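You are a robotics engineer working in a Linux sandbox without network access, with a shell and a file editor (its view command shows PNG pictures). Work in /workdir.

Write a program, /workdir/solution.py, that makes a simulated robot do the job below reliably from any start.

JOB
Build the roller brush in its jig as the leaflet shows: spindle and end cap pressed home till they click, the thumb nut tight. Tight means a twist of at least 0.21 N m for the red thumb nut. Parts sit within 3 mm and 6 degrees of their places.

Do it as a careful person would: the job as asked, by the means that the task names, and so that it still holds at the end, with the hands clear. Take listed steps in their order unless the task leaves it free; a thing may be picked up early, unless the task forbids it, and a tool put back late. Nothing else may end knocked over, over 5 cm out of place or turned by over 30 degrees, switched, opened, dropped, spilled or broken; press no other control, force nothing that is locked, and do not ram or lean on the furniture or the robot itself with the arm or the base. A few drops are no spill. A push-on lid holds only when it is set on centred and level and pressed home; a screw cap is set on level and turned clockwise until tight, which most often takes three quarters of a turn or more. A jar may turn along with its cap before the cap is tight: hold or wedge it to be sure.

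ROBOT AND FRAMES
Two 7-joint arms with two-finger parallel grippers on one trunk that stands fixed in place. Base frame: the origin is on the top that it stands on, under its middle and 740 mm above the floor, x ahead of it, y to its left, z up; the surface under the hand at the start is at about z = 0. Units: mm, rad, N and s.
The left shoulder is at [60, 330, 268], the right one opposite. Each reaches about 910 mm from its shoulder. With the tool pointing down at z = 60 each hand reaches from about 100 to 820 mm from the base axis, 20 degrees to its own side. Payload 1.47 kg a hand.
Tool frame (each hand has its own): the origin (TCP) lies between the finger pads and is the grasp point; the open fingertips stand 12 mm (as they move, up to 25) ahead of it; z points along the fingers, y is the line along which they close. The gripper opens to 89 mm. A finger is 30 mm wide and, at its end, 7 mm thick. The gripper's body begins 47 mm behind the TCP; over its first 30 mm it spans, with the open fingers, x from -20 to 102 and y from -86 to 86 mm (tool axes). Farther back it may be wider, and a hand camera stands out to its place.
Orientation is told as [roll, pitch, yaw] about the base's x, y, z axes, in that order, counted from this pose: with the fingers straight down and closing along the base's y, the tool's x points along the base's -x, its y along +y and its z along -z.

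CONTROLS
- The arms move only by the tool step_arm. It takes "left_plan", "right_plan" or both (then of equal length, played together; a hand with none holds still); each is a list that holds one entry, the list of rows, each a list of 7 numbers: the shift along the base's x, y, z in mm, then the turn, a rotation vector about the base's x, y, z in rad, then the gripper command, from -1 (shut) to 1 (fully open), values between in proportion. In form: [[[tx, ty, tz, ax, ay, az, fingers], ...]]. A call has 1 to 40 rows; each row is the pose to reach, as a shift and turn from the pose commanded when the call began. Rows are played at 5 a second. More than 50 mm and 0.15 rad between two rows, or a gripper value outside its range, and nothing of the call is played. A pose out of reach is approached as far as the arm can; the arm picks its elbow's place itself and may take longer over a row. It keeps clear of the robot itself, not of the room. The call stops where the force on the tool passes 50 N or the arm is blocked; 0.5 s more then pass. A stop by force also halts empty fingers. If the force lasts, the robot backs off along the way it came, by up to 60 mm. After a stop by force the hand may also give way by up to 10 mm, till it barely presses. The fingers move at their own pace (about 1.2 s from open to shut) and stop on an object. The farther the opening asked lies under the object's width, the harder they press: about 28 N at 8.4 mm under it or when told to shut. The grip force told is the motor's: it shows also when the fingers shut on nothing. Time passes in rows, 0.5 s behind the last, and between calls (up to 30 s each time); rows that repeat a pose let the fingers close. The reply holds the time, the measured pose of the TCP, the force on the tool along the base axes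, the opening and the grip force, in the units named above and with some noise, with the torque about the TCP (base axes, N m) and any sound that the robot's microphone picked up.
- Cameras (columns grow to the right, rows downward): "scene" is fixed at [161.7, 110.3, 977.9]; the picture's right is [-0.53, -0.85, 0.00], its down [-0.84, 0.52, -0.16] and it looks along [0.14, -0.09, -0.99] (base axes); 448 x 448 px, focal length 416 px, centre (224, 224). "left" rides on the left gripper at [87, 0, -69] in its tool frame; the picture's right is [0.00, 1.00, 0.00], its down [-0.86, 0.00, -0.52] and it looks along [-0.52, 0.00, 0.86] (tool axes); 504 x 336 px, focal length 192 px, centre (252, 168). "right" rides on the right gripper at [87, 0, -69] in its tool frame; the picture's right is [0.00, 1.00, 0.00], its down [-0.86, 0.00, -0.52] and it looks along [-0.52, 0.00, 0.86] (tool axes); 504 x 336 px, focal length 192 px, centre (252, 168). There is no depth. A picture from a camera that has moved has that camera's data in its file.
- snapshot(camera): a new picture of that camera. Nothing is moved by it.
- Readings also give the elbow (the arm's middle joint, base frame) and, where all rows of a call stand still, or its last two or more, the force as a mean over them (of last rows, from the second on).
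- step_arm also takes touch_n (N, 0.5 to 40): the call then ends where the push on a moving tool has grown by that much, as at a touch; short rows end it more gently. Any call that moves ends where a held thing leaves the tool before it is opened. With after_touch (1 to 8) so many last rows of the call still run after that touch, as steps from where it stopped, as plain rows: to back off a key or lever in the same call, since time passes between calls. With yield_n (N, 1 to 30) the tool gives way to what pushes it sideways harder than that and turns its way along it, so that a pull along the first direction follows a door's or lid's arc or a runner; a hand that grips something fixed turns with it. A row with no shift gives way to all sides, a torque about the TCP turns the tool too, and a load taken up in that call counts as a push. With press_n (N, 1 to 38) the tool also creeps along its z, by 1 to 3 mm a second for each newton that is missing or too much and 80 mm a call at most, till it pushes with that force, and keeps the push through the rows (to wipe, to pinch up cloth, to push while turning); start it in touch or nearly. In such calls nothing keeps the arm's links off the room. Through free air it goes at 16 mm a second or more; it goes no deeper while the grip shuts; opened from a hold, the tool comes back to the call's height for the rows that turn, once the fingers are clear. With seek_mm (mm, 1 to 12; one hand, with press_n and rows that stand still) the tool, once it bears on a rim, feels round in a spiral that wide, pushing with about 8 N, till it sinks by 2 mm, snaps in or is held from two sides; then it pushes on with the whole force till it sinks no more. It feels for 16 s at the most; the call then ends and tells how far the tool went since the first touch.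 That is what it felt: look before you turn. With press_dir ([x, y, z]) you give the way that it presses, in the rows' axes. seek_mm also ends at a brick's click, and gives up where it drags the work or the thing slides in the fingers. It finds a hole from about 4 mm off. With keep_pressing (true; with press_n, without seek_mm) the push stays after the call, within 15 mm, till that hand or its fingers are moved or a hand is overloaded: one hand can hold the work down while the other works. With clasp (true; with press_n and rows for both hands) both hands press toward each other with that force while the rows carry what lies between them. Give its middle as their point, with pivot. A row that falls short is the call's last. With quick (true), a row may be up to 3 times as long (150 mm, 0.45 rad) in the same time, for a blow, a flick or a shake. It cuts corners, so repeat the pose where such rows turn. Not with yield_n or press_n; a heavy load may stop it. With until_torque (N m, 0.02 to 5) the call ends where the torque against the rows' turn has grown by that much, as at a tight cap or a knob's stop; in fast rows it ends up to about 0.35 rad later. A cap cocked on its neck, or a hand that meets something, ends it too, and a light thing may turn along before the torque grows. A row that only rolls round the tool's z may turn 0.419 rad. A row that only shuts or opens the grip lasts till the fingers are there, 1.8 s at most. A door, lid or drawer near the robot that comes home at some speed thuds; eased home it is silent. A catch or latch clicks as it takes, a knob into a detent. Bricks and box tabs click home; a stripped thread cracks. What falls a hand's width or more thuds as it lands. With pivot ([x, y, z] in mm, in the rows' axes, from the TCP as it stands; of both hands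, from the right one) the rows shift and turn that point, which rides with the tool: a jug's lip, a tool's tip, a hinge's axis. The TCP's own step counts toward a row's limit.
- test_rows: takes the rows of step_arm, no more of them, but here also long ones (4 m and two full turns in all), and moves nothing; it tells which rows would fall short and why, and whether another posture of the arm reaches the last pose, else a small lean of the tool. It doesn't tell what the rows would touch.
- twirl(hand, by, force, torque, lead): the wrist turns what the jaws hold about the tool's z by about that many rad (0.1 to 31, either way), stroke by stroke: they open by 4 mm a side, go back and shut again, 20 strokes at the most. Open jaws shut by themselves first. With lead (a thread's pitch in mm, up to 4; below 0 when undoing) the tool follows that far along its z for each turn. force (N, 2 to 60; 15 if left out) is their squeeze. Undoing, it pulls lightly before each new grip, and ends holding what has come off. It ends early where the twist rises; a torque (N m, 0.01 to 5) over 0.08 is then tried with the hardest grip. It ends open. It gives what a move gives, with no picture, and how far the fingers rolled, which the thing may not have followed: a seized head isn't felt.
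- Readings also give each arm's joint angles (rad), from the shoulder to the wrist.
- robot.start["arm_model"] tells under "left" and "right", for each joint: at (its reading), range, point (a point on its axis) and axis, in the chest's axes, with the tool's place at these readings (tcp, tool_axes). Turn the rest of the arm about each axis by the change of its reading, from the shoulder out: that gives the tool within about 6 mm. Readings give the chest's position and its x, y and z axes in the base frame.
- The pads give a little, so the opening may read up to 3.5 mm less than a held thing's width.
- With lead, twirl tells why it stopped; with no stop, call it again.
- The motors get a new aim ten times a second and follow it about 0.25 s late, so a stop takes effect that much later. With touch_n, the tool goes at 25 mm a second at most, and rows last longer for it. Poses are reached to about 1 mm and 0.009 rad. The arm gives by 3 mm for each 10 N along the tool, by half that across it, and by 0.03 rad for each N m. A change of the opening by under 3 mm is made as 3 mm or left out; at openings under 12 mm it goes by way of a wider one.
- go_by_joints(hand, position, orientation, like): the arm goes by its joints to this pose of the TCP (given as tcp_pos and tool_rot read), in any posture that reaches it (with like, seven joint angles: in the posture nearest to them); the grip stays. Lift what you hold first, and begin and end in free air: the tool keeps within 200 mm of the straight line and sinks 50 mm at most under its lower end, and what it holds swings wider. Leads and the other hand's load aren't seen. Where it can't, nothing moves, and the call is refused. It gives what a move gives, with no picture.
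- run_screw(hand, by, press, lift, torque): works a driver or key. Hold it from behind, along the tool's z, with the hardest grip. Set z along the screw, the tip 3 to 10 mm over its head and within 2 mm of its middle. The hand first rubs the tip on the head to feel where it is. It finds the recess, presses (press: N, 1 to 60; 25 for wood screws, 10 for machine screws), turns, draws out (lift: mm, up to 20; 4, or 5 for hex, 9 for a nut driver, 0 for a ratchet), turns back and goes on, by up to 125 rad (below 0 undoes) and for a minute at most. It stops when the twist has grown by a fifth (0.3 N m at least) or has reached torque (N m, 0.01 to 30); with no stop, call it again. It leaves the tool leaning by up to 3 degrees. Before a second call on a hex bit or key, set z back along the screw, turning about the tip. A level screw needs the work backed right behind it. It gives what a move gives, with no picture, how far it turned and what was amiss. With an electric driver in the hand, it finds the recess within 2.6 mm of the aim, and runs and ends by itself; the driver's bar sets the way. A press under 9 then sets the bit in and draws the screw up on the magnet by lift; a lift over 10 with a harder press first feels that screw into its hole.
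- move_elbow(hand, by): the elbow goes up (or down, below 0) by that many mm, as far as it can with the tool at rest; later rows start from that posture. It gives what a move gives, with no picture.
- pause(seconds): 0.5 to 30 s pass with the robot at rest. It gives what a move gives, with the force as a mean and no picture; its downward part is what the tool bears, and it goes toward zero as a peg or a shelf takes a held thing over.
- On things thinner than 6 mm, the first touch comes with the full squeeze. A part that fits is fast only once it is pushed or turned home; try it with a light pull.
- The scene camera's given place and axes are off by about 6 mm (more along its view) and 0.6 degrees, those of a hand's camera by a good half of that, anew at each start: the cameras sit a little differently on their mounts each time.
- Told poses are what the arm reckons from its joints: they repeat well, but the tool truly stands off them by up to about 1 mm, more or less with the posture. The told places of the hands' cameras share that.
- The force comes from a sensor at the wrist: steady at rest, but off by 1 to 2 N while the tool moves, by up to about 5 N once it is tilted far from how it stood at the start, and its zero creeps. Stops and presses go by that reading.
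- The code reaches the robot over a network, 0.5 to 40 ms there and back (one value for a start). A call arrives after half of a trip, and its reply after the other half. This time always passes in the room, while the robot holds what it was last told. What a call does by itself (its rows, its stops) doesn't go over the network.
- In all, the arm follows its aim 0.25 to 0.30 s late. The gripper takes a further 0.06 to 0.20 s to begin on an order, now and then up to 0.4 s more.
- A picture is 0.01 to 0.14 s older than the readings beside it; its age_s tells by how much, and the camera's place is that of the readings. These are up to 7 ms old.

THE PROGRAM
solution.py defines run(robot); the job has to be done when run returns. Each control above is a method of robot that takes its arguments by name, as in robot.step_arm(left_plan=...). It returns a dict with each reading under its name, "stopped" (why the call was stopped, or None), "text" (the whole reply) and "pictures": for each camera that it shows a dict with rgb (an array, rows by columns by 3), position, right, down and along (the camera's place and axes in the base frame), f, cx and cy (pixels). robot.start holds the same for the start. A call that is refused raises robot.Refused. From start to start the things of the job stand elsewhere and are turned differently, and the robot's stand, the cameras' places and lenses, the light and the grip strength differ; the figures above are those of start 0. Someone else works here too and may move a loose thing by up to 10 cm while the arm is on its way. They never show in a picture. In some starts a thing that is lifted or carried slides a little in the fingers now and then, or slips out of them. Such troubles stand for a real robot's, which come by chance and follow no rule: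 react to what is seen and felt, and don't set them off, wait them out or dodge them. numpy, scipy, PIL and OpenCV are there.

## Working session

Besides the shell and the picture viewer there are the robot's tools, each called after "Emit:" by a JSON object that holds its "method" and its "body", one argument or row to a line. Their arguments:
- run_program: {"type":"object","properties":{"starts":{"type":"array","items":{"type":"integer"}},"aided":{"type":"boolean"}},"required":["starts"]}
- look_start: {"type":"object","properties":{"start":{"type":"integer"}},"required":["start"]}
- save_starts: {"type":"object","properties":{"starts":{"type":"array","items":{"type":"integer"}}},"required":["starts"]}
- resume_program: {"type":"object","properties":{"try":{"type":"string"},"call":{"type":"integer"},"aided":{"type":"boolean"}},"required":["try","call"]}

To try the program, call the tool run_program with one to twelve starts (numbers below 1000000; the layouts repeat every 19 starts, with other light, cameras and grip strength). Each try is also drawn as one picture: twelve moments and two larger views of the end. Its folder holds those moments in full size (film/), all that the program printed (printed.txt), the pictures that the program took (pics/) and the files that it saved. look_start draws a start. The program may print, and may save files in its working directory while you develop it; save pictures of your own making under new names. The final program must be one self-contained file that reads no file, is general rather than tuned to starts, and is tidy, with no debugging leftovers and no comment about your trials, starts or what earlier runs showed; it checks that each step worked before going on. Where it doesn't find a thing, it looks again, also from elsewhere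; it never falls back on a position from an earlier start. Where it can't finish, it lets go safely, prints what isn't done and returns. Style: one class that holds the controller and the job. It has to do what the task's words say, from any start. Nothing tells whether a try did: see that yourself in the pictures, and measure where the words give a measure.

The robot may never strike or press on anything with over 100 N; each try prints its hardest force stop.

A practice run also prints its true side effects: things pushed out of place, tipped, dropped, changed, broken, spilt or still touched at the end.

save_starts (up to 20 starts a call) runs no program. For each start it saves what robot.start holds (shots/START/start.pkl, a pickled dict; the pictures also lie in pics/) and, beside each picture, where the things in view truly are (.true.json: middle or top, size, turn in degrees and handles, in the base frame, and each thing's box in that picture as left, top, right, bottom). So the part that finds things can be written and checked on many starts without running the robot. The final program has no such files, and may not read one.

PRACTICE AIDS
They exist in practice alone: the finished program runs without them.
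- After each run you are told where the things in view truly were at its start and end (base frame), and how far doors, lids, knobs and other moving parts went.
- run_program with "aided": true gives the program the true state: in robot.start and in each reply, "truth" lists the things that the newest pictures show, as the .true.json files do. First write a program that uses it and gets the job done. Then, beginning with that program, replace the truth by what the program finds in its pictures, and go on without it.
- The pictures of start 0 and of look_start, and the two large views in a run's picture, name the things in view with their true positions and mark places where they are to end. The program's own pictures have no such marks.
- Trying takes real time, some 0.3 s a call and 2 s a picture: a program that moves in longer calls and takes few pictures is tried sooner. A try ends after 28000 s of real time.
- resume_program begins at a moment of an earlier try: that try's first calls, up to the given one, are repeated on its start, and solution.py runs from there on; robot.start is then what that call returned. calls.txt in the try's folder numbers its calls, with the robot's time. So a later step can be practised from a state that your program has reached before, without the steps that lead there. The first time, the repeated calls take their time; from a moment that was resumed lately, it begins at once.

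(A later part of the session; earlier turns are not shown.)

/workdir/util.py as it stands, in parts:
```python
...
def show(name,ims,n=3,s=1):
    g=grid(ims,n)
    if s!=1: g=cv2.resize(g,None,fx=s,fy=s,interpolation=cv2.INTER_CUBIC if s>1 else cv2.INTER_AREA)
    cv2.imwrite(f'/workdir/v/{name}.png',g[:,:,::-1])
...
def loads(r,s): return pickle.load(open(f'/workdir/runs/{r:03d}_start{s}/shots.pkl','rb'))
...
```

```bash
cd /workdir && sed -n 520,1060p core.py; cat dev.py r2.py ed.py lg.sh
```

```text
                centre, flat, score = self.fit(view, socket, jig.bore, 6, search=14 if len(sights) < 3 else 8)
                if score > .4:
                    sights.append((view, self.project(view, centre), height))
                    solved = least_squares(misfit, np.r_[self.mount[hand], socket], loss="soft_l1", x_scale="jac").x
                    self.mount[hand], socket = solved[:6], solved[6:]
        if len(sights) >= 4:
            nearest = min(height for _, _, height in sights)
            flats = [self.fit(view, socket, jig.bore, 6, search=2)[1] for view, _, height in sights if height == nearest]
            self.socket[hand] = np.r_[socket[:2], np.angle(np.exp(6j * np.array(flats)).sum()) / 6]
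            self.jig[:2] = socket[:2]
            self.note("calibrated", hand, self.socket[hand].round(3), self.mount[hand].round(4), misfit(solved).round(1))

    # ---------------------------------------------------------------- planning

    def obstacles(self, near, spare=None):
        """Points on everything that a hand could meet near this place, but for the part at `spare`."""
        def drum(xy, radius, *heights):
            rings = [self.outline(r, 0, 0, int(r * 1.3) + 4)[0] for r in np.arange(radius, 0, -10)]
            return np.array([[*point, z] for point in np.vstack(rings) + xy[:2] for z in heights])

        def slab(place, half_length, half_width, *heights):
            a, b = (np.linspace(-half, half, int(half / 3) + 2) for half in (half_length, half_width))
            along, across = heading(place[2]), heading(place[2] + TAU / 4)
            return np.array([[*(place[:2] + i * along + j * across), z] for i in a for j in b for z in heights])

        points = [self.clutter, drum(np.zeros(2), 50, 20, 45), slab(np.array([-17., 0, 0]), 93, 30, 88, 112),
                  slab(self.jig, 38, 38, 6), slab(self.jig, 12, 59, 12), drum(self.jig, 30, 15, 30)]
        points += [drum(np.array([-.23 * (z - 110), 0]), 15, z) for z in range(120, 500, 20)]
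        for column in SHOULDER.values():
            points += [drum(column, 63, 15), drum(column, 48, *range(40, 340, 40))]
        if "spindle" not in self.todo:
            points += [drum(self.jig, 27, *np.arange(self.stack_top, 30, -15)), drum(self.jig, 7, *range(228, 30, -15))]
        things = [(xy, KINDS[name].radius, [KINDS[name].height]) for name, xy in self.loose]
        if self.block is not None:
            points.append(slab(self.block, 60, 35, 26))
            things.append((self.in_block("bearing"), 11, [43]))
            if "spindle" in self.todo:
                things.append((self.in_block("spindle"), 8, range(220, 30, -15)))
        points += [drum(xy, radius, *heights) for xy, radius, heights in things
                   if spare is None or np.linalg.norm(xy[:2] - spare[:2]) > 15]
        points = np.vstack(points)
        return points[np.linalg.norm(points[:, :2] - near[:2], axis=1) < np.where(points[:, 2] > 100, 480, 300)]

    def clearance(self, hand, pose, gap, points):
        """The least room round the hand as it comes along its own axis to this pose."""
        axes, inner = attitude(*pose[3:]), gap / 2
        x, y, z = ((points - pose[:3]) @ axes).T
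        y = abs(y)
        # x from, x to, |y| from, |y| to, foremost z: fingers, knuckles, body, camera, wrist
        boxes = [(-15, 15, inner - 7, inner + 11, 25), (-17, 17, inner, inner + 27, -18), (-22, 22, -9, inner + 46, -43),
                 (-28, 28, -9, 59, -43), (-42, 42, -9, 59, -76), (-64, 0, -9, 34, -76),
                 (72, 122, -9, 24, -56), (0, 96, -9, 24, -84), (-48, 48, -9, 48, -150)]
        room = min(np.max([x0 - x, x - x1, y0 - y, y - y1, z - front], axis=0).min(initial=99) for x0, x1, y0, y1, front in boxes)
        inward = np.r_[-heading(self.polar(hand, pose)[1]), 0]
        joint = pose[:3] - 250 * axes[:, 2] + 70 * np.cross(axes[:, 2], np.cross(inward, axes[:, 2]))
        tall = points[(points[:, 0] > 150) & (points[:, 2] > 100)]
        for along in (0, 60, 120, 180):  # the forearm, whose way to the elbow is known less and less well
            centre = joint + along * (.8 * inward + [0, 0, .6])
            room = min(room, np.linalg.norm(tall - centre, axis=1).min(initial=999) - 58 - .3 * along)
        return room

    @staticmethod
    def grasp_pose(name, place, yaw, lean):
        """The pose in which the fingertips hold a part whose underside has its middle at `place`."""
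        kind, axes = KINDS[name], attitude(yaw, lean)
        corner = 15 * np.clip(lean / .52, -1, 1)  # a leaning finger grips with its lower corner
        touch = place + [0, 0, kind.tips + (15 - abs(corner)) * abs(math.sin(lean))]
        return np.r_[touch + corner * axes[:, 0] - tip_length(2 * kind.radius) * axes[:, 2], yaw, lean]

    @staticmethod
    def backed(pose, distance):
        return pose - np.r_[distance * attitude(*pose[3:])[:, 2], 0, 0]

    @staticmethod
    def opening(name):
        return 40. if name == "spindle" else 2. * KINDS[name].radius + 14

    def in_block(self, name):
        along, underside = IN_BLOCK[name][:2]
        return np.r_[self.block[:2] + along * heading(self.block[2]), underside]

    def grasps(self, name, place, hands, leans, flat=None):
        """The poses in which these hands could hold a part at `place`, as (cost, hand, pose, room), handiest first."""
        points, choices = self.obstacles(place, spare=place), []
        lifts = (0, 7) if 15 < KINDS[name].height < 25 else (0,)  # a tall part may be gripped higher up
        for hand in hands:
            distance = self.polar(hand, place)[0]
            other_column = math.dist(place[:2], SHOULDER[hand] * [1, -1])
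            turns = np.arange(.3, TAU - .25, TAU / 36)
            if flat is not None:
                turns = (self.turn_at(hand, place, flat + TAU / 4) + np.arange(6) * TAU / 6) % TAU
            for turn, lean, lift in itertools.product(turns[(turns > .25) & (turns < TAU - .25)], leans, lifts):
                wrist = np.linalg.norm([distance, 0] + 247 * math.sin(lean) * heading(turn))
                if other_column > 150 and 200 < wrist < 680 and (lean <= 0 or (distance < 420 and wrist < 520)):
                    pose = self.grasp_pose(name, place + [0, 0, lift], self.yaw_at(hand, place, turn), lean)
                    room = self.clearance(hand, pose, self.opening(name), points)
                    cost = (8 * (lean != 0 or hand not in self.socket) + (2 if lean > 0 else 5) * abs(lean)
                            + .4 * abs(turn - 1.2) + .5 * (hand != self.active) + .4 * lift + 12 * (other_column < 215)
                            + max(wrist - 560, 240 - wrist, 0) / 20 - min(room, 12) / 3 + (10 - 2 * room) * (room < 0))
                    choices.append((cost, hand, pose, room))
        return sorted(choices, key=lambda choice: choice[0])

    def reachable(self, choices, least_room, lead_in=()):
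        """The first of these choices, as (hand, pose), that the arm can reach and leave again, or None."""
        tried = []
        for cost, hand, pose, room in choices:
            if room < least_room or any(hand == other and np.abs(pose - failed)[3:].max() < .2 for other, failed in tried):
                continue
            way_in = self.route(hand, lead_in[-1] if lead_in else self.pose(hand), self.backed(pose, 90))
            if self.reaches(hand, [*lead_in, *way_in, pose, *way_in[:-3:-1]]):
                self.note("plan", hand, pose.round(2), "turn %.1f room %.1f cost %.1f" % (self.turn_at(hand, pose, pose[3]), room, cost))
                return hand, pose
            tried.append((hand, pose))
        return None

    def plan_grasp(self, name, place):
        """The handiest hand and pose that reach the part and keep clear of all else."""
        if name == "spindle":
            choices = self.grasps(name, place, self.socket, (0,), self.block[2])
        else:
            choices = self.grasps(name, place, SIDE, LEANS)
        plan = self.reachable(choices, -15)
        if plan is None:
            self.mirages.append(place[:2])
            raise Setback(f"no hand reaches the {name}")
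        return plan

    # ---------------------------------------------------------------- picking

    def survey(self):
        self.map_table(self.photograph_table())

    def expected(self, name):
        """Where the underside of the next part of this kind should be."""
        for _ in range(3):
            places = [xy for other, xy in self.loose if other == name]
            if places:
                return np.r_[min(places, key=lambda xy: math.dist(xy, self.jig[:2])), 0]
            if name in IN_BLOCK and self.block is not None:
                return self.in_block(name)
            self.survey()
        raise Setback(f"no {name} is to be seen")

    def forget(self, place):
        self.loose = [(name, xy) for name, xy in self.loose if np.linalg.norm(xy - place[:2]) > 15]

    def steel_rim(self, view, name, place):
        """The place of the spindle or the bearing, by its steel rim on the wood."""
        radius, height = IN_BLOCK[name][2:]
        redness = 100 * np.exp(view["tint"][..., 0] - view["tint"][..., 1])
        centre, _, score = self.fit(view, np.r_[place[:2], height], radius, image=redness)
        return np.r_[centre[:2], place[2]] if score > .2 else None

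    def sight(self, hand, name, place):
        """Looks for the part from close by. Returns where it is now, or None."""
        view, kind = self.study(self.look(hand, "sight " + name)), KINDS[name]
        if place[2] > 0:
            seen = self.steel_rim(view, name, self.in_block(name)) if self.find_block([view], self.block) else None
            if seen is None:
                self.mirages.append(self.block[:2])
            return seen
        self.forget(place)
        least = .25 if self.pose(hand)[4] < -.1 else .5  # a slanting view shows more of its side than of its top
        xy = next((xy for xy in self.candidates([view], name, least, place, (60, 60)) if math.dist(xy, place[:2]) < 15), None)
        if xy is None:
            self.mirages.append(place[:2])
            moved = self.candidates([view], name, .6, place, (130, 130))
            if not moved:
                return None
            place = xy = moved[0]
        centre, _, score = self.fit(view, np.r_[xy, kind.height], kind.bore or kind.radius, kind.sides, search=6)
        xy = (centre if score > .4 else place)[:2]
        self.loose.append((name, xy))
        return np.r_[xy, 0]

    def pick(self, name):
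        """Grips a part of this kind; returns the hand."""
        kind = KINDS[name]
        for _ in range(6):
            place = self.expected(name)
            hand, pose = self.plan_grasp(name, place)
            self.gap[hand] = self.opening(name)
            self.travel(hand, self.backed(pose, 90), hold=1)
            seen = self.sight(hand, name, place)
            if seen is None:
                self.survey()
            elif np.linalg.norm(seen - place) < 10:
                break
        else:
            raise Setback(f"the {name} isn't where it was seen")
        pose[:3] += seen - place
        self.go(hand, self.backed(pose, 45 if name == "spindle" else 30))
        if self.nudge(hand, *(pose[:3] - self.tcp(hand)), touch=6) and self.tcp(hand)[2] > pose[2] + 3:
            self.go(hand, self.backed(pose, 90))
            self.survey()
            raise Setback(f"something is in the way of the {name}")
        if name == "spindle":
            closer = self.steel_rim(self.study(self.look(hand, "collar")), name, seen)
            seen = seen if closer is None else closer
        self.grip(hand, 2 * kind.radius - 12)
        held = (seen - self.tcp(hand)) @ self.axes(hand)
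        self.note("gripped", name, self.width(hand), held.round(2), self.pose(hand).round(2))
        if not -3 < self.width(hand) - 2 * kind.radius < 1.2:
            self.grip(hand, self.opening(name))
            self.go(hand, self.backed(pose, 90))
            raise Setback(f"the fingers didn't close on the {name}")
        self.forget(seen)
        self.holding, self.held, self.taken_at = name, held * [1, 0, 1], self.pose(hand)
        return hand

    def release(self, hand):
        name, self.holding = self.holding, None
        self.grip(hand, self.opening(name))
        self.note("released", name, self.tcp(hand), [l for l in self.now["text"].split("\n") if "heard" in l])

    def free_spots(self, name, near):
        """Other free spots on the table from which an upright hand can take a part to the jig, nearest first."""
        spots = [np.array([x, y, 0.]) for x in range(130, 470, 20) for y in range(-320, 600, 20)
                 if math.dist((x, y), near[:2]) > 25 and math.dist((x, y), self.jig[:2]) > 110]
        for spot in sorted(spots, key=lambda spot: math.dist(spot[:2], near[:2])):
            takers = [hand for hand in self.socket if 250 < self.polar(hand, spot)[0] < 600]
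            if takers and np.linalg.norm(self.obstacles(spot)[:, :2] - spot[:2], axis=1).min() > KINDS[name].radius + 18:
                if any(cost < 2 and room > 8 for cost, *_, room in self.grasps(name, spot, takers, (0,))):
                    yield spot

    def set_aside(self, hand):
        """Puts the held part down where it can be taken upright."""
        name, start = self.holding, self.pose(hand)
        away = self.backed(start, 90 * (start[2] < 100))
        lean = min(LEANS, key=lambda lean: abs(lean - start[4]))
        for spot in self.free_spots(name, start):
            choices = [choice for choice in self.grasps(name, spot, [hand], (lean,)) if abs(choice[2][3] - start[3]) < 2.6]
            plan = self.reachable(choices, 6, [away])
            if plan:
                break
        else:
            raise Setback(f"there is no room to put the {name} down")
        self.note("aside", spot)
        pose = np.r_[spot - attitude(*plan[1][3:]) @ self.held, plan[1][3:]]
        self.go(hand, away, *self.route(hand, away, self.backed(pose, 90)), self.backed(pose, 20))
        self.nudge(hand, *(pose[:3] - self.tcp(hand) - [0, 0, 2]), touch=4)
        self.release(hand)
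        self.loose.append((name, spot[:2]))
        self.go(hand, self.backed(self.pose(hand), 90))

    def clear_round_jig(self):
        """Moves away the parts that the growing brush would shut in."""
        for name, xy in list(self.loose):
            if math.dist(xy, self.jig[:2]) < 75:
                self.set_aside(self.pick(name))

    def fetch(self, name):
        """Picks a part so that an upright hand that reaches the jig holds it; returns that hand."""
        for _ in range(3):
            hand = self.pick(name)
            if hand in self.socket and abs(self.pose(hand)[4]) < .1:
                return hand
            self.set_aside(hand)
        raise Setback(f"the {name} can't be taken upright")

    # ---------------------------------------------------------------- assembly

    def part(self, hand):
        """Where the middle of the held part's underside is."""
        return self.tcp(hand) + self.axes(hand) @ self.held

    def over_socket(self, hand, height, yaw):
        return np.r_[np.r_[self.socket[hand][:2], height] - attitude(yaw) @ self.held, yaw, 0]

    def yaw_at_jig(self, hand, flat=None):
        """The yaw for work at the jig that is nearest to the present one; a flat at `flat` meets the socket's."""
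        pose, socket = self.pose(hand), self.socket[hand]
        yaw = self.yaw_at(hand, socket, np.clip(self.turn_at(hand, socket, pose[3]), 1, 4.2))
        return yaw if flat is None else yaw + wrap(socket[2] - flat - (yaw - pose[3]), TAU / 6)

    def seat(self, name):
        """The height at which the underside of this part, the next in turn, comes to lie."""
        return {"spindle": SPINDLE_FOOT, "cap": CAP_SEAT}.get(name, self.stack_top)

    def sag(self, view, name, place):
        """How far the held part has slid down the fingers, by the edges of its rims."""
        kind = KINDS[name]
        image = cv2.GaussianBlur(np.log(view["rgb"].astype(np.float32) + 8), (0, 0), .6)
        toward = math.atan2(*(view["position"] - place)[1::-1])
        arcs = [(kind.radius, kind.height, math.pi), (kind.radius, kind.height, 0), (kind.radius, 0, 0)]
        arcs += [(kind.bore, kind.height, 0), (kind.bore, kind.height, math.pi)] * (kind.bore > 0)
        drops, score = np.arange(-2, .6 * kind.height, .25), 0
        for radius, height, middle in arcs:
            c, s = heading(toward + middle + np.linspace(-.85, .85, 25))
            inner, outer = (self.sample(view, image, place[0] + r * c, place[1] + r * s, place[2] + height - drops[:, None])
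                            for r in (radius - .7, radius + .7))
            score += np.tanh(5 * np.linalg.norm(outer - inner, axis=2)).mean(1) / len(arcs)
        return drops[(score - .005 * abs(drops)).argmax()]

    def inspect(self, hand):
        """Measures how the part hangs in the fingers; returns the yaw of a flat of its hole, if it has one."""
        name, kind, view = self.holding, KINDS[self.holding], self.look(hand, "held " + self.holding)
        sag = self.sag(view, name, self.part(hand))
        self.note("inspect", name, sag, self.width(hand))
        if sag > 1.5:
            self.held = self.held + [0, 0, sag]
        if kind.sides:
            return self.fit(view, self.part(hand) + [0, 0, kind.height], kind.bore, kind.sides, search=4)[1]
        return None

    def lower(self, hand, goal, enough, rim, touch):
        """Lowers the held part to `goal`, or at least to `enough`, feeling for the way where it sticks.

        Above `rim` it has missed the hole; below, it is pushed more firmly and turned till its flats fit.
        """
        for twist in (0, .05, -.1, .17, -.24, .34, -.44, .6, -.76, 0):
            self.nudge(hand, z=goal - self.part(hand)[2], touch=touch)
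            self.note("lowered", self.holding, self.part(hand).round(1), goal, self.now[hand + "_ft_force"])
            if self.part(hand)[2] > max(rim, enough):
                self.seek(hand)
            if self.part(hand)[2] < enough:
                return
            if self.part(hand)[2] < rim:
                touch = 17
            self.nudge(hand, z=4)
            self.nudge(hand, turn=twist)
            self.aim(hand, .6)
        raise Setback(f"the {self.holding} sticks")

    def put_on(self, name, enough):
        """Fetches a part and threads it on the spindle, as far as the hand can follow; returns the hand."""
        hand = self.fetch(name)
        if name == "bearing":
            self.nudge(hand, z=15, stride=5)
        self.travel(hand, self.over_socket(hand, SPINDLE_TOP + 20, self.yaw_at_jig(hand)), hold=1)
        flat = self.inspect(hand)
        self.go(hand, self.over_socket(hand, SPINDLE_TOP + 4, self.yaw_at_jig(hand, flat)), hold=1)
        self.aim(hand, .6 if name in STACK else .35)
        goal = max(self.seat(name) + (1 if name in STACK else -3), PALM_CLEAR - self.held[2])
        self.lower(hand, goal, max(enough, goal + 4), SPINDLE_TOP - 5 if name in STACK else enough, 9 if name in STACK else 5)
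        return hand

    def shows(self, hand, name, underside):
        """Looks from above the jig whether this part is on the spindle at this height."""
        kind, socket = KINDS[name], self.socket[hand]
        self.travel(hand, [*socket[:2], TRAVEL_Z, self.yaw_at_jig(hand), 0], hold=1)
        view = self.study(self.look(hand, "after " + name))
        angles = math.atan2(*(socket - view["position"])[1::-1]) + np.linspace(.9, TAU - .9, 40)[:, None]
        radii = np.linspace(min(kind.bore + 3, kind.radius - 4), kind.radius - 2.5, 6)
        share = self.sample(view, self.coloured(view, name), socket[0] + radii * np.cos(angles),
                            socket[1] + radii * np.sin(angles), underside + kind.height).mean()
        self.note("shows", name, underside, round(float(share), 2))
        return share > .6

    def seat_spindle(self):
        self.clear_round_jig()
        hand, top = self.pick("spindle"), KINDS["jig"].height
        self.nudge(hand, z=30, stride=10)
        yaw = self.yaw_at_jig(hand, self.pose(hand)[3] + TAU / 4)
        self.travel(hand, self.over_socket(hand, top + 60, yaw) + np.r_[17 * heading(yaw + TAU / 4), 0, 0, 0])
        if not self.nudge(hand, z=-66, touch=4):
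            raise Setback("the spindle's foot didn't meet the jig")
        self.note("foot", self.part(hand), self.width(hand))
        self.held = self.held + [0, 0, self.part(hand)[2] - top]  # it may have slid in the fingers
        self.nudge(hand, z=5)
        self.aim(hand)
        self.lower(hand, SPINDLE_FOOT - 3, SPINDLE_FOOT + 10, SPINDLE_FOOT + 10, 8)
        self.push_home(hand, "spindle")
        self.release(hand)

    def put_back(self, hand):
        """Stands the held spindle in the block again."""
        self.travel(hand, self.taken_at + [0, 0, 75, 0, 0])
        self.nudge(hand, z=-76, touch=5)
        if self.part(hand)[2] > IN_BLOCK["spindle"][1] + 8:
            self.seek(hand)
        self.release(hand)

    def screw_nut(self):
        """Screws the nut down; it counts as tight once a fresh grip at its seat can hardly turn it."""
        hand = self.put_on("nut", THREAD_TOP + 3)
        self.holding, tight = None, False
        for _ in range(10):
            reply = self.call("twirl", hand=hand, by=6 if tight else 31, force=15, torque=NUT_TORQUE, lead=0 if tight else NUT_PITCH)
            self.note("twirl", reply["stopped"], self.part(hand), reply["fingers rolled"], reply["strokes"])
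            stopped = "torque asked" in (reply["stopped"] or "")
            self.gap[hand] = self.opening("nut")
            if tight and stopped:
                return
            tight = stopped
            self.nudge(hand, z=self.stack_top + 1 - self.part(hand)[2] if tight else max(self.stack_top - self.part(hand)[2], 0))
            self.aim(hand)
        raise Setback("the nut didn't get tight")

    def press_cap(self):
        hand = self.put_on("cap", CAP_SEAT + 4)
        self.release(hand)
        if not self.clicked:
            self.nudge(hand, z=KINDS["cap"].height + 5)
            self.grip(hand, 0)
            self.nudge(hand, z=-15, touch=4)
            self.push_home(hand, "cap")

    def mount_part(self, name):
        self.clicked = False
        if name == "spindle":
            return self.seat_spindle()
        if name == "nut":
            self.screw_nut()
        elif name == "cap":
            self.press_cap()
        else:
            self.release(self.put_on(name, self.seat(name) + 2.5))
        if not self.shows(self.active, name, self.seat(name)):
            raise Setback(f"the {name} isn't in its place")

    # ---------------------------------------------------------------- the job

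    def find_jig(self):
        """Maps the table and has each arm that reaches the jig measure its socket."""
        views = self.photograph_table()
        found = self.spot(views, "jig")
        if not found or found[0][0] < .68:
            raise Setback("the jig isn't to be seen")
        self.jig = found[0][1]
        self.map_table(views)
        for hand in ("right", "left"):
            if self.polar(hand, self.jig)[0] < 620:
                self.calibrate(hand)
        if not self.socket:
            raise Setback("the jig's socket isn't to be seen")
        self.map_table(views)

    def let_go(self):
        """Draws the working hand back, puts down what it holds and parks it."""
        hand = self.active
        if hand is None:
            return
        if not self.holding:
            self.grip(hand, max(self.gap[hand], self.width(hand) + 12))
        if self.tcp(hand)[2] < TRAVEL_Z - 60:
            self.go(hand, self.backed(self.pose(hand), 60))
        if self.holding == "spindle":
            self.put_back(hand)
        elif self.holding:
            self.set_aside(hand)
        pose = self.pose(hand)
        for inward in (0, 60, 120):
            above = np.r_[pose[:2] - inward * heading(self.polar(hand, pose)[1]), max(pose[2], TRAVEL_Z), pose[3:]]
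            if self.reaches(hand, [above]):
                self.go(hand, above)
                break
        if self.reaches(hand, self.route(hand, self.pose(hand), PARK[hand])):
            self.park(hand)
        self.unwind(hand)
        self.active = None

    def recover(self, name):
        """Clears up after a setback; tells whether the part has come to its place all the same."""
        hand = self.active
        over_jig = hand in self.socket and math.dist(self.tcp(hand)[:2], self.socket[hand][:2]) < 12
        dropped_there = over_jig and not self.holding and name in STACK + ["bearing"]
        self.let_go()
        if dropped_there and self.shows(hand, name, self.seat(name)):
            return True
        if self.socket:
            self.survey()
        return False

    def persist(self, name):
        """Mounts the next part, clearing up and trying again after a setback; tells whether that worked."""
        for attempt in range(6):
            try:
                if not (attempt and self.recover(name)):
                    if not self.socket:
                        self.find_jig()
                    self.mount_part(name)
                return True
            except (Setback, self.robot.Refused) as setback:
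                print(f"Setback: {setback}.")
                self.note("SETBACK", setback)
        return False

    def build(self):
        for hand in SIDE:
            self.nudge(hand, z=340 - self.tcp(hand)[2])
        for hand in SIDE:
            self.unwind(hand)
        while self.todo and self.persist(self.todo[0]):
            name = self.todo.pop(0)
            self.stack_top += KINDS[name].height * (name != "spindle")
        self.let_go()
import pickle
np.set_printoptions(suppress=True, linewidth=200)
class Dev(BrushBuilder):
    def __init__(s, robot):
        super().__init__(robot); s.shots=[]; s.log=open('log.txt','w')
    def note(s,*w):
        print('%6.1f'%s.now['time_s'],*w,file=s.log,flush=True)
    def look(s,hand,tag=''):
        v=super().look(hand,tag)
        s.shots.append(dict({k:x for k,x in v.items() if k not in('light','tint')},tag=tag,time=s.now['time_s'],truth=s.now.get('truth'),mount=s.mount[hand].copy(),table=s.table_tint.get(hand)))
        return v
    def save(s):
        pickle.dump(s.shots,open('shots.pkl','wb'))
        pickle.dump({k:v for k,v in s.__dict__.items() if k not in('robot','log','shots','now')},open('state.pkl','wb'))
    def recover(s,name):
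        s.note('TEXT',s.now['text'][-400:].replace('\n',' | '))
        s.look(s.active or 'left','setback'); s.save()
        return super().recover(name)
    def go(s,hand,*a,**k):
        try: super().go(hand,*a,**k)
        finally:
            e=np.array(s.now[hand+'_elbow']); 
            if e[2]<470: s.note('ELBOW',hand,e,s.pose(hand).round(2),s.now[hand+'_joint angles'])
def run(robot):
    b=Dev(robot)
    try: b.build(); print('GAVE UP '+b.todo[0] if b.todo else 'DONE')
    except Setback as e: print('CRASH',b.todo[:1],e)
    finally: b.save()
import re
def sub(old,new,f='core.py'):
    s=open(f).read(); assert s.count(old)==1,(s.count(old),old[:60]); open(f,'w').write(s.replace(old,new))
def method(name,new,f='core.py'):
    """replace a whole method (with its decorator)"""
    s=open(f).read()
    m=re.search(r'(    @staticmethod\n)?    def %s\(.*?(?=\n    (?:def |@|# -----)|\n\n\S|\Z)'%name,s,re.S); assert m,name
    open(f,'w').write(s[:m.start()]+new.strip('\n')+'\n'+s[m.end():])
#!/bin/bash
# lg.sh run start pattern before after
grep -v -E " (aim|test|fit|map) " runs/$(printf %03d $1)_start$2/log.txt | grep -m ${6:-1} -B $4 -A $5 -E "$3" | cut -c1-${W:-190}
```

```bash
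cd /workdir && ls runs | tail -20; cat t2.py; cat off.py util.py; ls runs/025*/ runs/025*/pics; cat runs/025*/log.txt | cut -c1-200 | head -40
```

```text
022_start37
023_start20
023_start23
023_start24
023_start28
023_start30
023_start36
024_start38
024_start39
024_start40
024_start41
024_start44
024_start45
024_start46
024_start47
024_start50
024_start51
024_start52
024_start56
025_start40
def run(robot):
    b=Dev(robot); h='right'; b.active=h; b.gap[h]=0
    def rep(tag):
        v=b.look(h,tag); t=b.now['truth']; t=t['things'] if isinstance(t,dict) else t
        print(tag,b.tcp(h),b.pose(h)[3:].round(3),b.width(h),b.now[h+'_torque'],[(x['centre'],x['tilt'],x['yaw'],x['foot_top_z']) for x in t if x['name']=='brush spindle'])
    rep('arrived')
    b.nudge(h,z=-66,touch=4); rep('touched')
    b.nudge(h,z=5); rep('lifted')
    b.nudge(h,-14.75,-8.43); rep('over')
    b.nudge(h,60,-40,10); rep('aside')
    b.save()
"""offline helpers"""
from util import *
import types,sys
exec(open('/workdir/core.py').read())
np.set_printoptions(suppress=True, linewidth=200)
class Off(BrushBuilder):
    def __init__(s,quiet=False):
        super().__init__(types.SimpleNamespace(start={})); s.quiet=quiet
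    def note(s,*w):
        if not s.quiet: print(*w)
    def view(s,v):
        colour=np.log(cv2.GaussianBlur(v['rgb'].astype(np.float32),(0,0),1.)+6)
        return dict(v,light=colour.mean(2),tint=colour[...,[0,2]]-colour[...,[1]])
    def old(s,sh):
        h=sh['cam']; return s.view(dict(sh['pic'],hand=h,tcp=np.array(sh['state'][h+'_tcp_pos']),axes=attitude(*sh['state'][h+'_tool_rot'][::-1]),gap=89))
NAMES={'guard disc':'disc','green bristle ring':'green','blue bristle ring':'blue','orange fin ring':'orange','brush spacer':'spacer','red thumb nut':'nut','black end cap':'cap','ball bearing':'bearing','brush spindle':'spindle'}
import pickle, cv2, numpy as np, json, glob
def L(s): return pickle.load(open(f'/workdir/shots/{s}/start.pkl','rb'))
def truth(s):
    out={}
    for c in ('scene','left','right'):
        for t in json.load(open(f'/workdir/shots/{s}/pics/000_{c}.true.json'))['things']:
            out[(t['name'],tuple(t['centre']))]=t
    return list(out.values())
def ray(p,u,v):
    d=p['along']+p['right']*(u-p['cx'])/p['f']+p['down']*(v-p['cy'])/p['f']
    return p['position'],d/np.linalg.norm(d)
def tri(rs):
    A=np.zeros((3,3));b=np.zeros(3)
    for o,d in rs:
        M=np.eye(3)-np.outer(d,d);A+=M;b+=M@o
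    return np.linalg.solve(A,b)
def proj(p,X):
    d=np.asarray(X,float)-p['position']; z=d@p['along']
    return np.stack([p['cx']+p['f']*(d@p['right'])/z,p['cy']+p['f']*(d@p['down'])/z],-1)
def load(r): return pickle.load(open(glob.glob(f'/workdir/runs/{r:03d}_*/shots.pkl')[0],'rb'))
def grid(ims,n):
    h=max(i.shape[0] for i in ims);w=max(i.shape[1] for i in ims)
    out=np.zeros((h*((len(ims)+n-1)//n),w*min(n,len(ims)),3),np.uint8)
    for k,i in enumerate(ims):
        if i.ndim==2: i=np.dstack([i]*3)
        out[k//n*h:k//n*h+i.shape[0],k%n*w:k%n*w+i.shape[1]]=i
    return out
def show(name,ims,n=3,s=1):
    g=grid(ims,n)
    if s!=1: g=cv2.resize(g,None,fx=s,fy=s,interpolation=cv2.INTER_CUBIC if s>1 else cv2.INTER_AREA)
    cv2.imwrite(f'/workdir/v/{name}.png',g[:,:,::-1])
def ortho(p,c,a,b,wa,wb,res=0.25):
    """resample picture on the plane through c spanned by a (right), b (down)"""
    u,v=np.meshgrid(np.arange(-wa,wa,res),np.arange(-wb,wb,res))
    X=np.asarray(c,float)+u[...,None]*np.asarray(a,float)+v[...,None]*np.asarray(b,float)
    q=proj(p,X).astype(np.float32)
    return cv2.remap(p['rgb'],q[...,0]-0.5,q[...,1]-0.5,cv2.INTER_CUBIC)
def loads(r,s): return pickle.load(open(f'/workdir/runs/{r:03d}_start{s}/shots.pkl','rb'))
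def survey(s): return loads(15 if s<9 else 16,s)
def true_of(S):
    out={}
    for s in S:
        t=s['truth']; t=t['things'] if isinstance(t,dict) else t
        for x in t: out[(x['name'],tuple(x['centre']))]=x
    return list(out.values())
runs/025_start40/:
calls.txt
film
film.png
log.txt
pics
printed.txt
shots.pkl
solution.py
state.pkl

runs/025_start40/pics:
098_right.json
098_right.png
101_right.json
101_right.png
103_right.json
103_right.png
105_right.json
105_right.png
107_right.json
107_right.png
 114.0 stopped stopped in row 2 (right hand): the force on the tool changed by as much as was asked; the commanded pose now lies on the row's lin [374.9  18.6 230. ] [-0.2, 0.5, 0.3] [0.01, 0.02, 0.0]
```

```bash
cd /workdir && for d in runs/02[2-4]_*; do echo $d $(grep -m1 -E " foot " $d/log.txt | cut -c1-100) $(grep -m1 "gripped spindle" $d/log.txt | cut -c1-100); done; grep -h inspect runs/02[2-4]_*/log.txt | awk '$4>1.5' 
```

```text
runs/022_start20 106.7 gripped spindle 12.0 [ -0.16 0.41 172.1 ] [350.1 -92.7 178.1 -0. 0. ]
runs/022_start22 107.6 gripped spindle 12.0 [ 1.01 0.95 171.7 ] [466.4 -74.7 177.7 -0.87 -0. ]
runs/022_start23 110.3 gripped spindle 12.0 [ -0.03 0.98 172. ] [320.3 -82.6 178. 0. -0. ]
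runs/022_start24 109.9 gripped spindle 11.9 [ -0.16 -0.43 171.1 ] [369.9 -64.9 177.1 -0.01 -0. ]
runs/022_start25 168.9 gripped spindle 12.2 [ -0.18 -0.15 171.9 ] [ 478.2 -118.3 177.9 -1.04 0. ]
runs/022_start28 106.2 gripped spindle 12.0 [ -0.4 -1.04 170.6 ] [368.8 -64.3 176.6 0. -0. ]
runs/022_start29 109.2 gripped spindle 12.0 [ -0.7 -0.29 172.5 ] [ 489.1 -145.3 178.5 -0.18 -0. ]
runs/022_start30 107.4 gripped spindle 12.0 [ -0.32 1.07 172.6 ] [ 419.5 -164.3 178.6 -1.05 0. ]
runs/022_start34 106.8 gripped spindle 12.0 [ -0.36 -1.06 172.9 ] [ 455.2 -259.4 178.9 -0.87 0. ]
runs/022_start35 110.3 gripped spindle 12.1 [ -0.96 -0.02 171.6 ] [ 464.7 -107. 177.6 -0.35 -0. ]
runs/022_start36 107.3 gripped spindle 12.1 [ -0.57 0.22 171.3 ] [ 457.3 -199.6 177.3 -1.04 0. ]
runs/022_start37 114.0 gripped spindle 11.9 [ -0.43 -0.53 172.5 ] [ 353.7 -167.4 178.5 0. 0. ]
runs/023_start20 114.0 foot [311.22161104 127.00985621 30.30418219] 12.0 107.2 gripped spindle 12.0 [ -0.4 0.66 172.1 ] [350.4 -93.9 178.1 0. 0. ]
runs/023_start23 133.3 foot [261.33863726 176.46947551 30.11294806] 12.0 125.4 gripped spindle 12.0 [ -1.63 0.06 171.89] [318.7 -82.2 177.9 -0. 0.01]
runs/023_start24 121.6 foot [259.35828157 176.49931656 29.8 ] 11.9 114.3 gripped spindle 11.9 [ -0. 0.15 171.6 ] [370.7 -65.2 177.6 0. 0. ]
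runs/023_start28 118.1 foot [260.01325911 177.14437716 30.09781406] 12.0 111.0 gripped spindle 12.0 [ 0.63 -0.59 171.9 ] [369.8 -64.2 177.9 -0. -0. ]
runs/023_start30 116.0 foot [324.85173461 69.7622714 30.00432665] 12.0 109.1 gripped spindle 12.0 [ -0.47 0.91 171.5 ] [ 419.1 -164.1 177.5 -1.05 0. ]
runs/023_start36 130.4 foot [327.03200629 -30.80948482 29.80351515] 12.1 123.5 gripped spindle 12.1 [ -0.93 0.19 171.8 ] [ 457. -199.2 177.8 -1.05 0. ]
runs/024_start38 131.6 foot [373.53977033 18.07991672 29.8042377 ] 11.9 124.5 gripped spindle 11.9 [ -0.37 -0.18 172. ] [ 366.4 -207.3 178. -1.22 0. ]
runs/024_start39 116.5 foot [310.50615701 128.11823932 30.1076519 ] 11.9 109.6 gripped spindle 11.9 [ -0.68 0.47 172.3 ] [350.3 -92.6 178.3 -0. 0. ]
runs/024_start40 114.0 foot [373.55263865 18.9608547 58.3994079 ] 12.0 108.1 gripped spindle 12.0 [ 0.16 0.06 171.5 ] [ 429.1 -238.6 177.5 -1.04 0. ]
runs/024_start41 169.0 foot [359.54245364 177.15298614 30.00122683] 12.2 162.0 gripped spindle 12.2 [ -0.95 -0.56 171.3 ] [464.9 -74.5 177.3 0.17 0. ]
runs/024_start44 116.0 foot [375.38966124 118.59619707 29.80041481] 12.0 108.5 gripped spindle 12.0 [ -0.58 0.45 172.1 ] [ 477.1 -116.2 178.1 -1.05 0. ]
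runs/024_start45 122.0 foot [325.12266431 118.46319913 29.70474757] 12.0 114.8 gripped spindle 12.0 [ -1.43 0.67 172.8 ] [ 413.5 -140.4 178.8 -1.04 0. ]
runs/024_start46 130.6 foot [346.3451452 219.2506455 29.71084711] 11.9 123.3 gripped spindle 11.9 [ -1.24 0.06 171.7 ] [486.7 -7.8 177.7 0.18 0. ]
runs/024_start47 119.3 foot [261.12374495 177.62933101 29.42546469] 12.1 112.2 gripped spindle 12.1 [ -2.18 0.04 171.29] [369.3 -63.9 177.3 -0.01 0.01]
runs/024_start50 115.9 foot [374.41233609 19.27761103 30.00441041] 12.0 108.9 gripped spindle 12.0 [ -1.56 0.77 172.29] [ 469.8 -215.1 178.3 -1.05 0. ]
runs/024_start51 116.5 foot [324.27702603 -30.9080379 30.10349259] 12.2 110.0 gripped spindle 12.2 [ 0.64 -0.05 171.8 ] [ 428.5 -134.5 177.8 -0.69 -0. ]
runs/024_start52 85.7 foot [346.02068966 319.48155331 63.1082267 ] 7.5 80.0 gripped spindle 11.9 [ -0.97 0.45 172.1 ] [349.1 49.4 178.1 0.87 0. ]
runs/024_start56 121.0 foot [325.50755155 102.1166046 29.80202621] 12.0 113.7 gripped spindle 12.0 [ -0.82 0.07 172.1 ] [ 353.6 -168.5 178.1 -2.1 0. ]
 680.7 inspect bearing 4.75 21.6
 700.4 inspect bearing 4.75 22.0
 279.9 inspect blue 6.25 52.4
 350.6 inspect disc 2.0 53.5
 232.0 inspect orange 4.0 50.5
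 324.2 inspect green 3.5 52.1
 164.8 inspect spacer 2.75 28.7
```

```bash
cd /workdir && cat runs/025_start40/printed.txt | cut -c1-250; python3 -c "
from util import *
S=loads(25,40); T=[s for s in loads(24,40) if s['tag']=='collar'][:1]
show('a',[s['rgb'] for s in T+S],3)
"; ./lg.sh 24 52 ' foot ' 3 25
```

```text
arrived [373.9  19.4 261.7] [-1.047  0.   ] 12.0 [-0.02, -0.03, 0.01] [([374.0, 19.0, 168.0], 0, -90.0, [62.0, 274.0])]
touched [374.9  18.6 230. ] [-1.045  0.003] 12.0 [0.01, 0.02, 0.0] [([374.0, 17.0, 136.0], 1, -90.0, [30.0, 242.0])]
lifted [374.9  18.1 234.6] [-1.045  0.002] 12.0 [-0.06, -0.03, -0.01] [([374.0, 17.0, 141.0], 1, -90.0, [35.0, 247.0])]
over [360.1  10.3 235. ] [-1.045  0.002] 12.0 [-0.02, -0.05, 0.0] [([359.0, 9.0, 141.0], 1, -90.0, [35.0, 248.0])]
aside [420.  -29.7 245. ] [-1.044  0.002] 12.0 [-0.1, -0.08, 0.0] [([419.0, -31.0, 151.0], 1, -90.0, [45.0, 258.0])]
  65.9 plan left [347.66  47.38 178.1    0.87   0.  ] turn 1.6 room 33.9 cost -3.8
  80.0 gripped spindle 11.9 [ -0.97   0.45 172.1 ] [349.1   49.4  178.1    0.87   0.  ]
  85.7 stopped stopped in row 2 (left hand): the force on the tool changed by as much as was asked; the commanded pose now lies on the row's line [345.8 317.7 235.2] [-0.2, 0.5, 0.4] [-0.02,
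  85.7 foot [346.02068966 319.48155331  63.1082267 ] 7.5
  89.0 stopped stopped in row 1 (left hand): the force on the tool changed by as much as was asked; the commanded pose now lies on the row's line [360.  308.  214.5] [0.1, 0.4, 0.5] [-0.01, 
  89.0 lowered spindle [360.5 309.8   9.3] 5 [0.1, 0.4, 0.5]
  92.4 stopped stopped in row 14 (left hand): the force on the tool changed by as much as was asked; the commanded pose now lies on the row's lin [359.8 309.2 213.4] [-2.0, 3.8, 1.3] [0.0, 0
  92.4 push 20 [359.8 309.2 213.4] True
  94.1 released spindle [359.7 309.3 213.4] []
  94.1 plan left [427.5  577.5   24.1    1.77   0.  ] turn 1.2 room 36.1 cost -4.0
  97.5 spots disc [(0.95, [430.0, 580.0])]
 101.3 gripped disc 53.1 [ 0.14 -0.51 24.3 ] [428.7  577.5   24.3    1.77   0.  ]
 104.8 inspect disc 0.0 53.1
 109.8 stopped stopped in row 2 (left hand): the force on the tool changed by as much as was asked; the commanded pose now lies on the row's line [360.9 310.  209.1] [-0.6, 0.0, 0.4] [-0.07,
 109.8 lowered disc [360.9 309.9 184.8] 156.69892333642443 [-0.6, 0.0, 0.4]
 112.5 stopped stopped in row 1 (left hand): the force on the tool changed by as much as was asked; the commanded pose now lies on the row's line [360.4 309.6 207.9] [-0.8, 0.0, -0.5] [-0.05
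 112.5 lowered disc [360.4 309.5 183.6] 156.69892333642443 [-0.8, 0.0, -0.5]
 115.2 stopped stopped in row 1 (left hand): the force on the tool changed by as much as was asked; the commanded pose now lies on the row's line [360.6 309.9 208.6] [0.1, 0.0, -0.1] [-0.01,
 115.2 lowered disc [360.7 309.8 184.3] 156.69892333642443 [0.1, 0.0, -0.1]
 118.4 lowered disc [360.6 309.8 157.4] 156.69892333642443 [-0.1, 0.2, 0.1]
 119.5 released disc [359.9 310.6 182.1] []
 121.0 shows disc 35 1.0
 121.0 plan left [170.05 435.56  30.69   1.6    0.45] turn 0.8 room 23.0 cost 5.1
 124.3 spots green [(0.96, [175.0, 438.0])]
 128.2 gripped green 52.8 [-15.1    0.11  26.46] [174.2  435.9   30.4    1.6    0.45]
 128.2 plan left [211.02 538.34  30.69   2.12   0.45] turn 1.2 room 16.9 cost 4.9
 128.2 aside [210. 540.   0.]
 134.1 stopped stopped in row 1 (left hand): the force on the tool changed by as much as was asked; the commanded pose now lies on the row's line [211.2 538.6  30.2] [-0.6, 1.5, 0.2] [-0.25,
 135.2 released green [211.2 538.6  30.2] []
```

View /workdir/v/a.png

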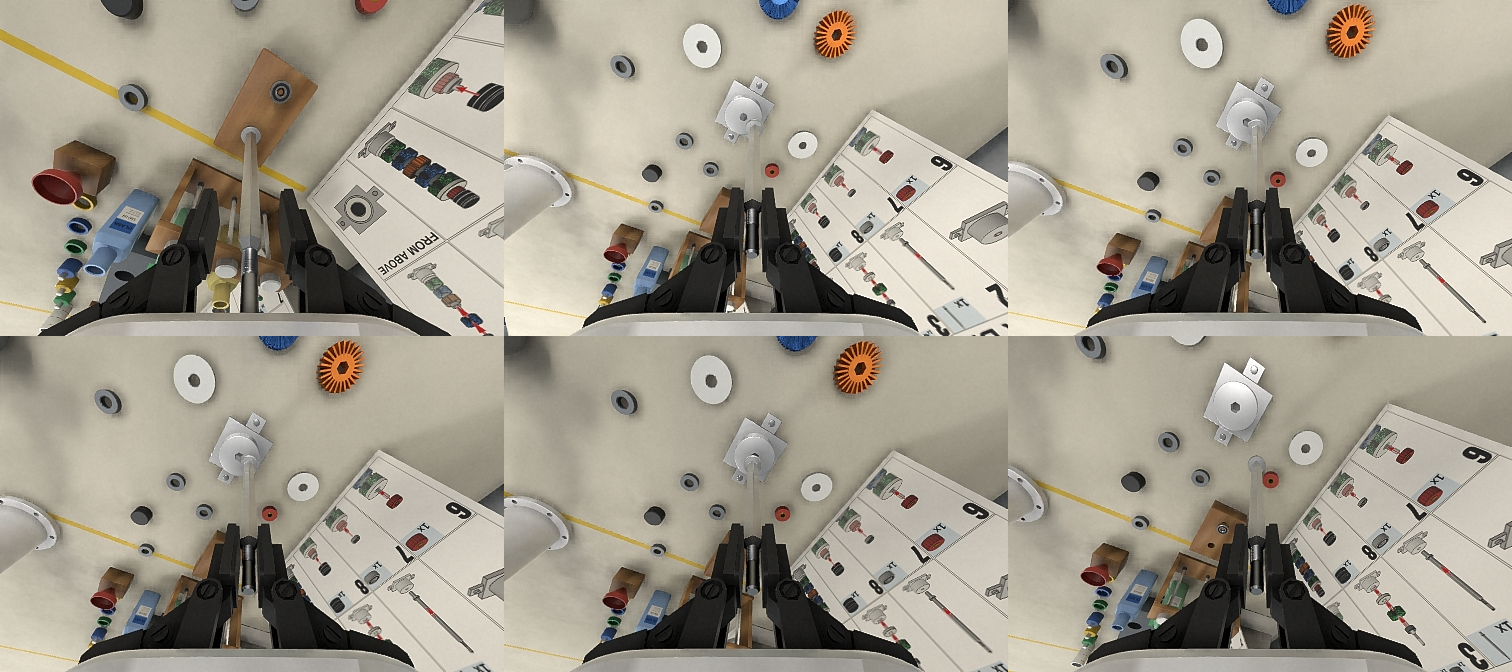

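```bash
cd /workdir && W=230 ./lg.sh 24 52 'SETBACK' 6 45; grep -h " push " runs/02[2-4]_*/log.txt | awk '$2=="push"{print ($1<250?"spindle":"cap"),$3,$NF}' | sort | uniq -c
```

```text
 197.7 released blue [360.9 309.6 181.9] []
 199.2 shows blue 73 0.94
 199.2 plan left [230.   205.    26.9    0.36   0.  ] turn 1.0 room 14.5 cost -2.5
 203.9 spots spacer [(0.93, [232.0, 205.0])]
 207.9 gripped spacer 29.9 [-0.01 -0.02 26.9 ] [230.5  205.    26.9    0.37  -0.  ]
 210.1 stopped stopped in row 10 (left hand): the held thing left the tool; the commanded pose is now the measured one [308.6 267.5 289.7] [0.8, 0.1, 0.0] [0.0, 0.12, 0.0]
 210.1 SETBACK the spacer slipped out of the fingers
 210.1 TEXT .1 | right_joint angles: [-0.197, -0.569, -0.264, 2.218, -0.143, 1.477, -2.353] | right_elbow: [-55.1, -321.1, 542.2] | left joints allow a turn about the tool's z of: [2.618, -4.887] | chest position: [-0.0, -0.0, 268
 237.0 spots green [(0.46, [550.0, 605.0])]
 237.0 spots blue [(0.94, [482.0, 380.0])]
 237.0 spots orange [(0.87, [268.0, 492.0])]
 237.0 spots nut [(0.73, [180.0, 210.0])]
 237.0 spots disc [(0.95, [142.0, 618.0]), (0.47, [572.0, 145.0]), (0.42, [582.0, 355.0]), (0.32, [575.0, 272.0]), (0.32, [698.0, 125.0])]
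 237.0 spots cap [(0.9, [262.0, 348.0]), (0.64, [250.0, 758.0]), (0.37, [368.0, 758.0]), (0.32, [310.0, 758.0]), (0.32, [208.0, 758.0])]
 237.0 spots spacer [(0.94, [135.0, 142.0]), (0.93, [492.0, 210.0]), (0.81, [238.0, 332.0]), (0.48, [350.0, -235.0]), (0.47, [398.0, -218.0])]
 245.8 plan left [236.82 331.97  30.95   0.66   0.45] turn 0.7 room 5.4 cost 7.8
 248.5 spots spacer [(0.75, [238.0, 330.0])]
 252.5 gripped spacer 29.3 [-13.91  -0.71  27.93] [236.2  330.8   31.2    0.66   0.44]
 252.5 plan left [309.95 419.14  30.95   1.52   0.45] turn 1.2 room 19.5 cost 4.9
 252.5 aside [310. 420.   0.]
 258.8 stopped stopped in row 1 (left hand): the force on the tool changed by as much as was asked; the commanded pose now lies on the row's line [310.9 420.   31.2] [0.1, 0.3, 0.6] [-0.05, 0.02, 0.0]
 260.6 released spacer [309.6 420.8  31. ] []
 261.7 plan left [310.   420.    26.9    1.34   0.  ] turn 1.0 room 21.0 cost -3.9
 264.9 spots spacer [(0.91, [312.0, 422.0])]
 268.9 gripped spacer 18.3 [-0.2  -0.41 26.9 ] [310.2  420.1   26.9    1.34   0.  ]
 271.4 SETBACK the fingers didn't close on the spacer
 271.4 TEXT , -1.198] | right_ft_force: [0.1, -0.3, 0.3] | right_torque: [0.04, 0.0, 0.01] | right_grip_width: 88.7 | right_grasp_force: 0.0 | right_joint angles: [-0.129, -0.578, -0.318, 2.215, -0.166, 1.48, -2.327] | right_elbow
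 296.9 spots green [(0.91, [548.0, 602.0])]
 296.9 spots blue [(0.92, [478.0, 380.0])]
 296.9 spots orange [(0.9, [268.0, 495.0])]
 296.9 spots nut [(0.79, [182.0, 208.0])]
 296.9 spots disc [(0.94, [140.0, 620.0]), (0.62, [570.0, 140.0]), (0.42, [578.0, 278.0]), (0.4, [600.0, -198.0]), (0.39, [592.0, -250.0])]
 296.9 spots cap [(0.92, [268.0, 358.0]), (0.35, [68.0, 758.0]), (0.33, [138.0, 135.0]), (0.32, [168.0, 758.0]), (0.32, [455.0, -238.0])]
 296.9 spots spacer [(0.94, [245.0, 450.0]), (0.93, [492.0, 210.0]), (0.92, [135.0, 142.0]), (0.6, [400.0, -215.0]), (0.49, [460.0, -480.0])]
 305.2 plan left [492.95 210.83  30.59   1.08  -0.36] turn 1.3 room 11.5 cost 6.5
 309.2 spots spacer [(0.93, [495.0, 212.0])]
 313.0 gripped spacer 28.7 [11.57  0.25 28.35] [494.   211.9   30.6    1.08  -0.36]
 313.0 plan left [450.14 220.94  30.59   1.42  -0.36] turn 1.7 room 12.2 cost 6.0
 313.0 aside [450. 220.   0.]
 319.3 released spacer [450.1 220.9  29.1] []
 320.4 plan left [450.  220.   26.9   0.9   0. ] turn 1.2 room 25.4 cost -4.0
 323.8 spots spacer [(0.93, [452.0, 220.0])]
 327.8 gripped spacer 28.7 [-0.35 -0.3  26.1 ] [449.8 219.2  26.1   0.9   0. ]
 330.5 inspect spacer -0.75 28.7
 335.4 stopped stopped in row 2 (left hand): the force on the tool changed by as much as was asked; the commanded pose now lies on the row's line [361.1 310.1 211.7] [0.6, 0.3, -0.2] [-0.04, 0.1, -0.01]
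 335.4 lowered spacer [361.4 310.6 185.6] 154.9011953035034 [0.6, 0.3, -0.2]
 338.2 stopped stopped in row 1 (left hand): the force on the tool changed by as much as was asked; the commanded pose now lies on the row's line [360.9 310.  210.5] [0.1, 0.4, 0.1] [-0.05, 0.07, 0.0]
 338.2 lowered spacer [361.2 310.5 184.4] 154.9011953035034 [0.1, 0.4, 0.1]
 344.7 stopped stopped in row 1 (left hand): the force on the tool changed by as much as was asked; the commanded pose now lies on the row's line [359.5 309.2 200.8] [-1.7, 0.8, -0.6] [-0.03, 0.15, 0.02]
 344.7 lowered spacer [359.8 309.7 174.7] 154.9011953035034 [-1.7, 0.8, -0.6]
 348.5 lowered spacer [359.9 309.8 155.6] 154.9011953035034 [-4.8, -0.9, 2.9]
 350.1 released spacer [359.5 309.3 181.7] []
     14 cap 20 False
      7 cap 20 True
      1 cap 38 False
     14 cap 38 True
      2 cap 50 False
     16 spindle 20 False
     13 spindle 20 True
      1 spindle 38 False
     14 spindle 38 True
      1 spindle 50 True
```

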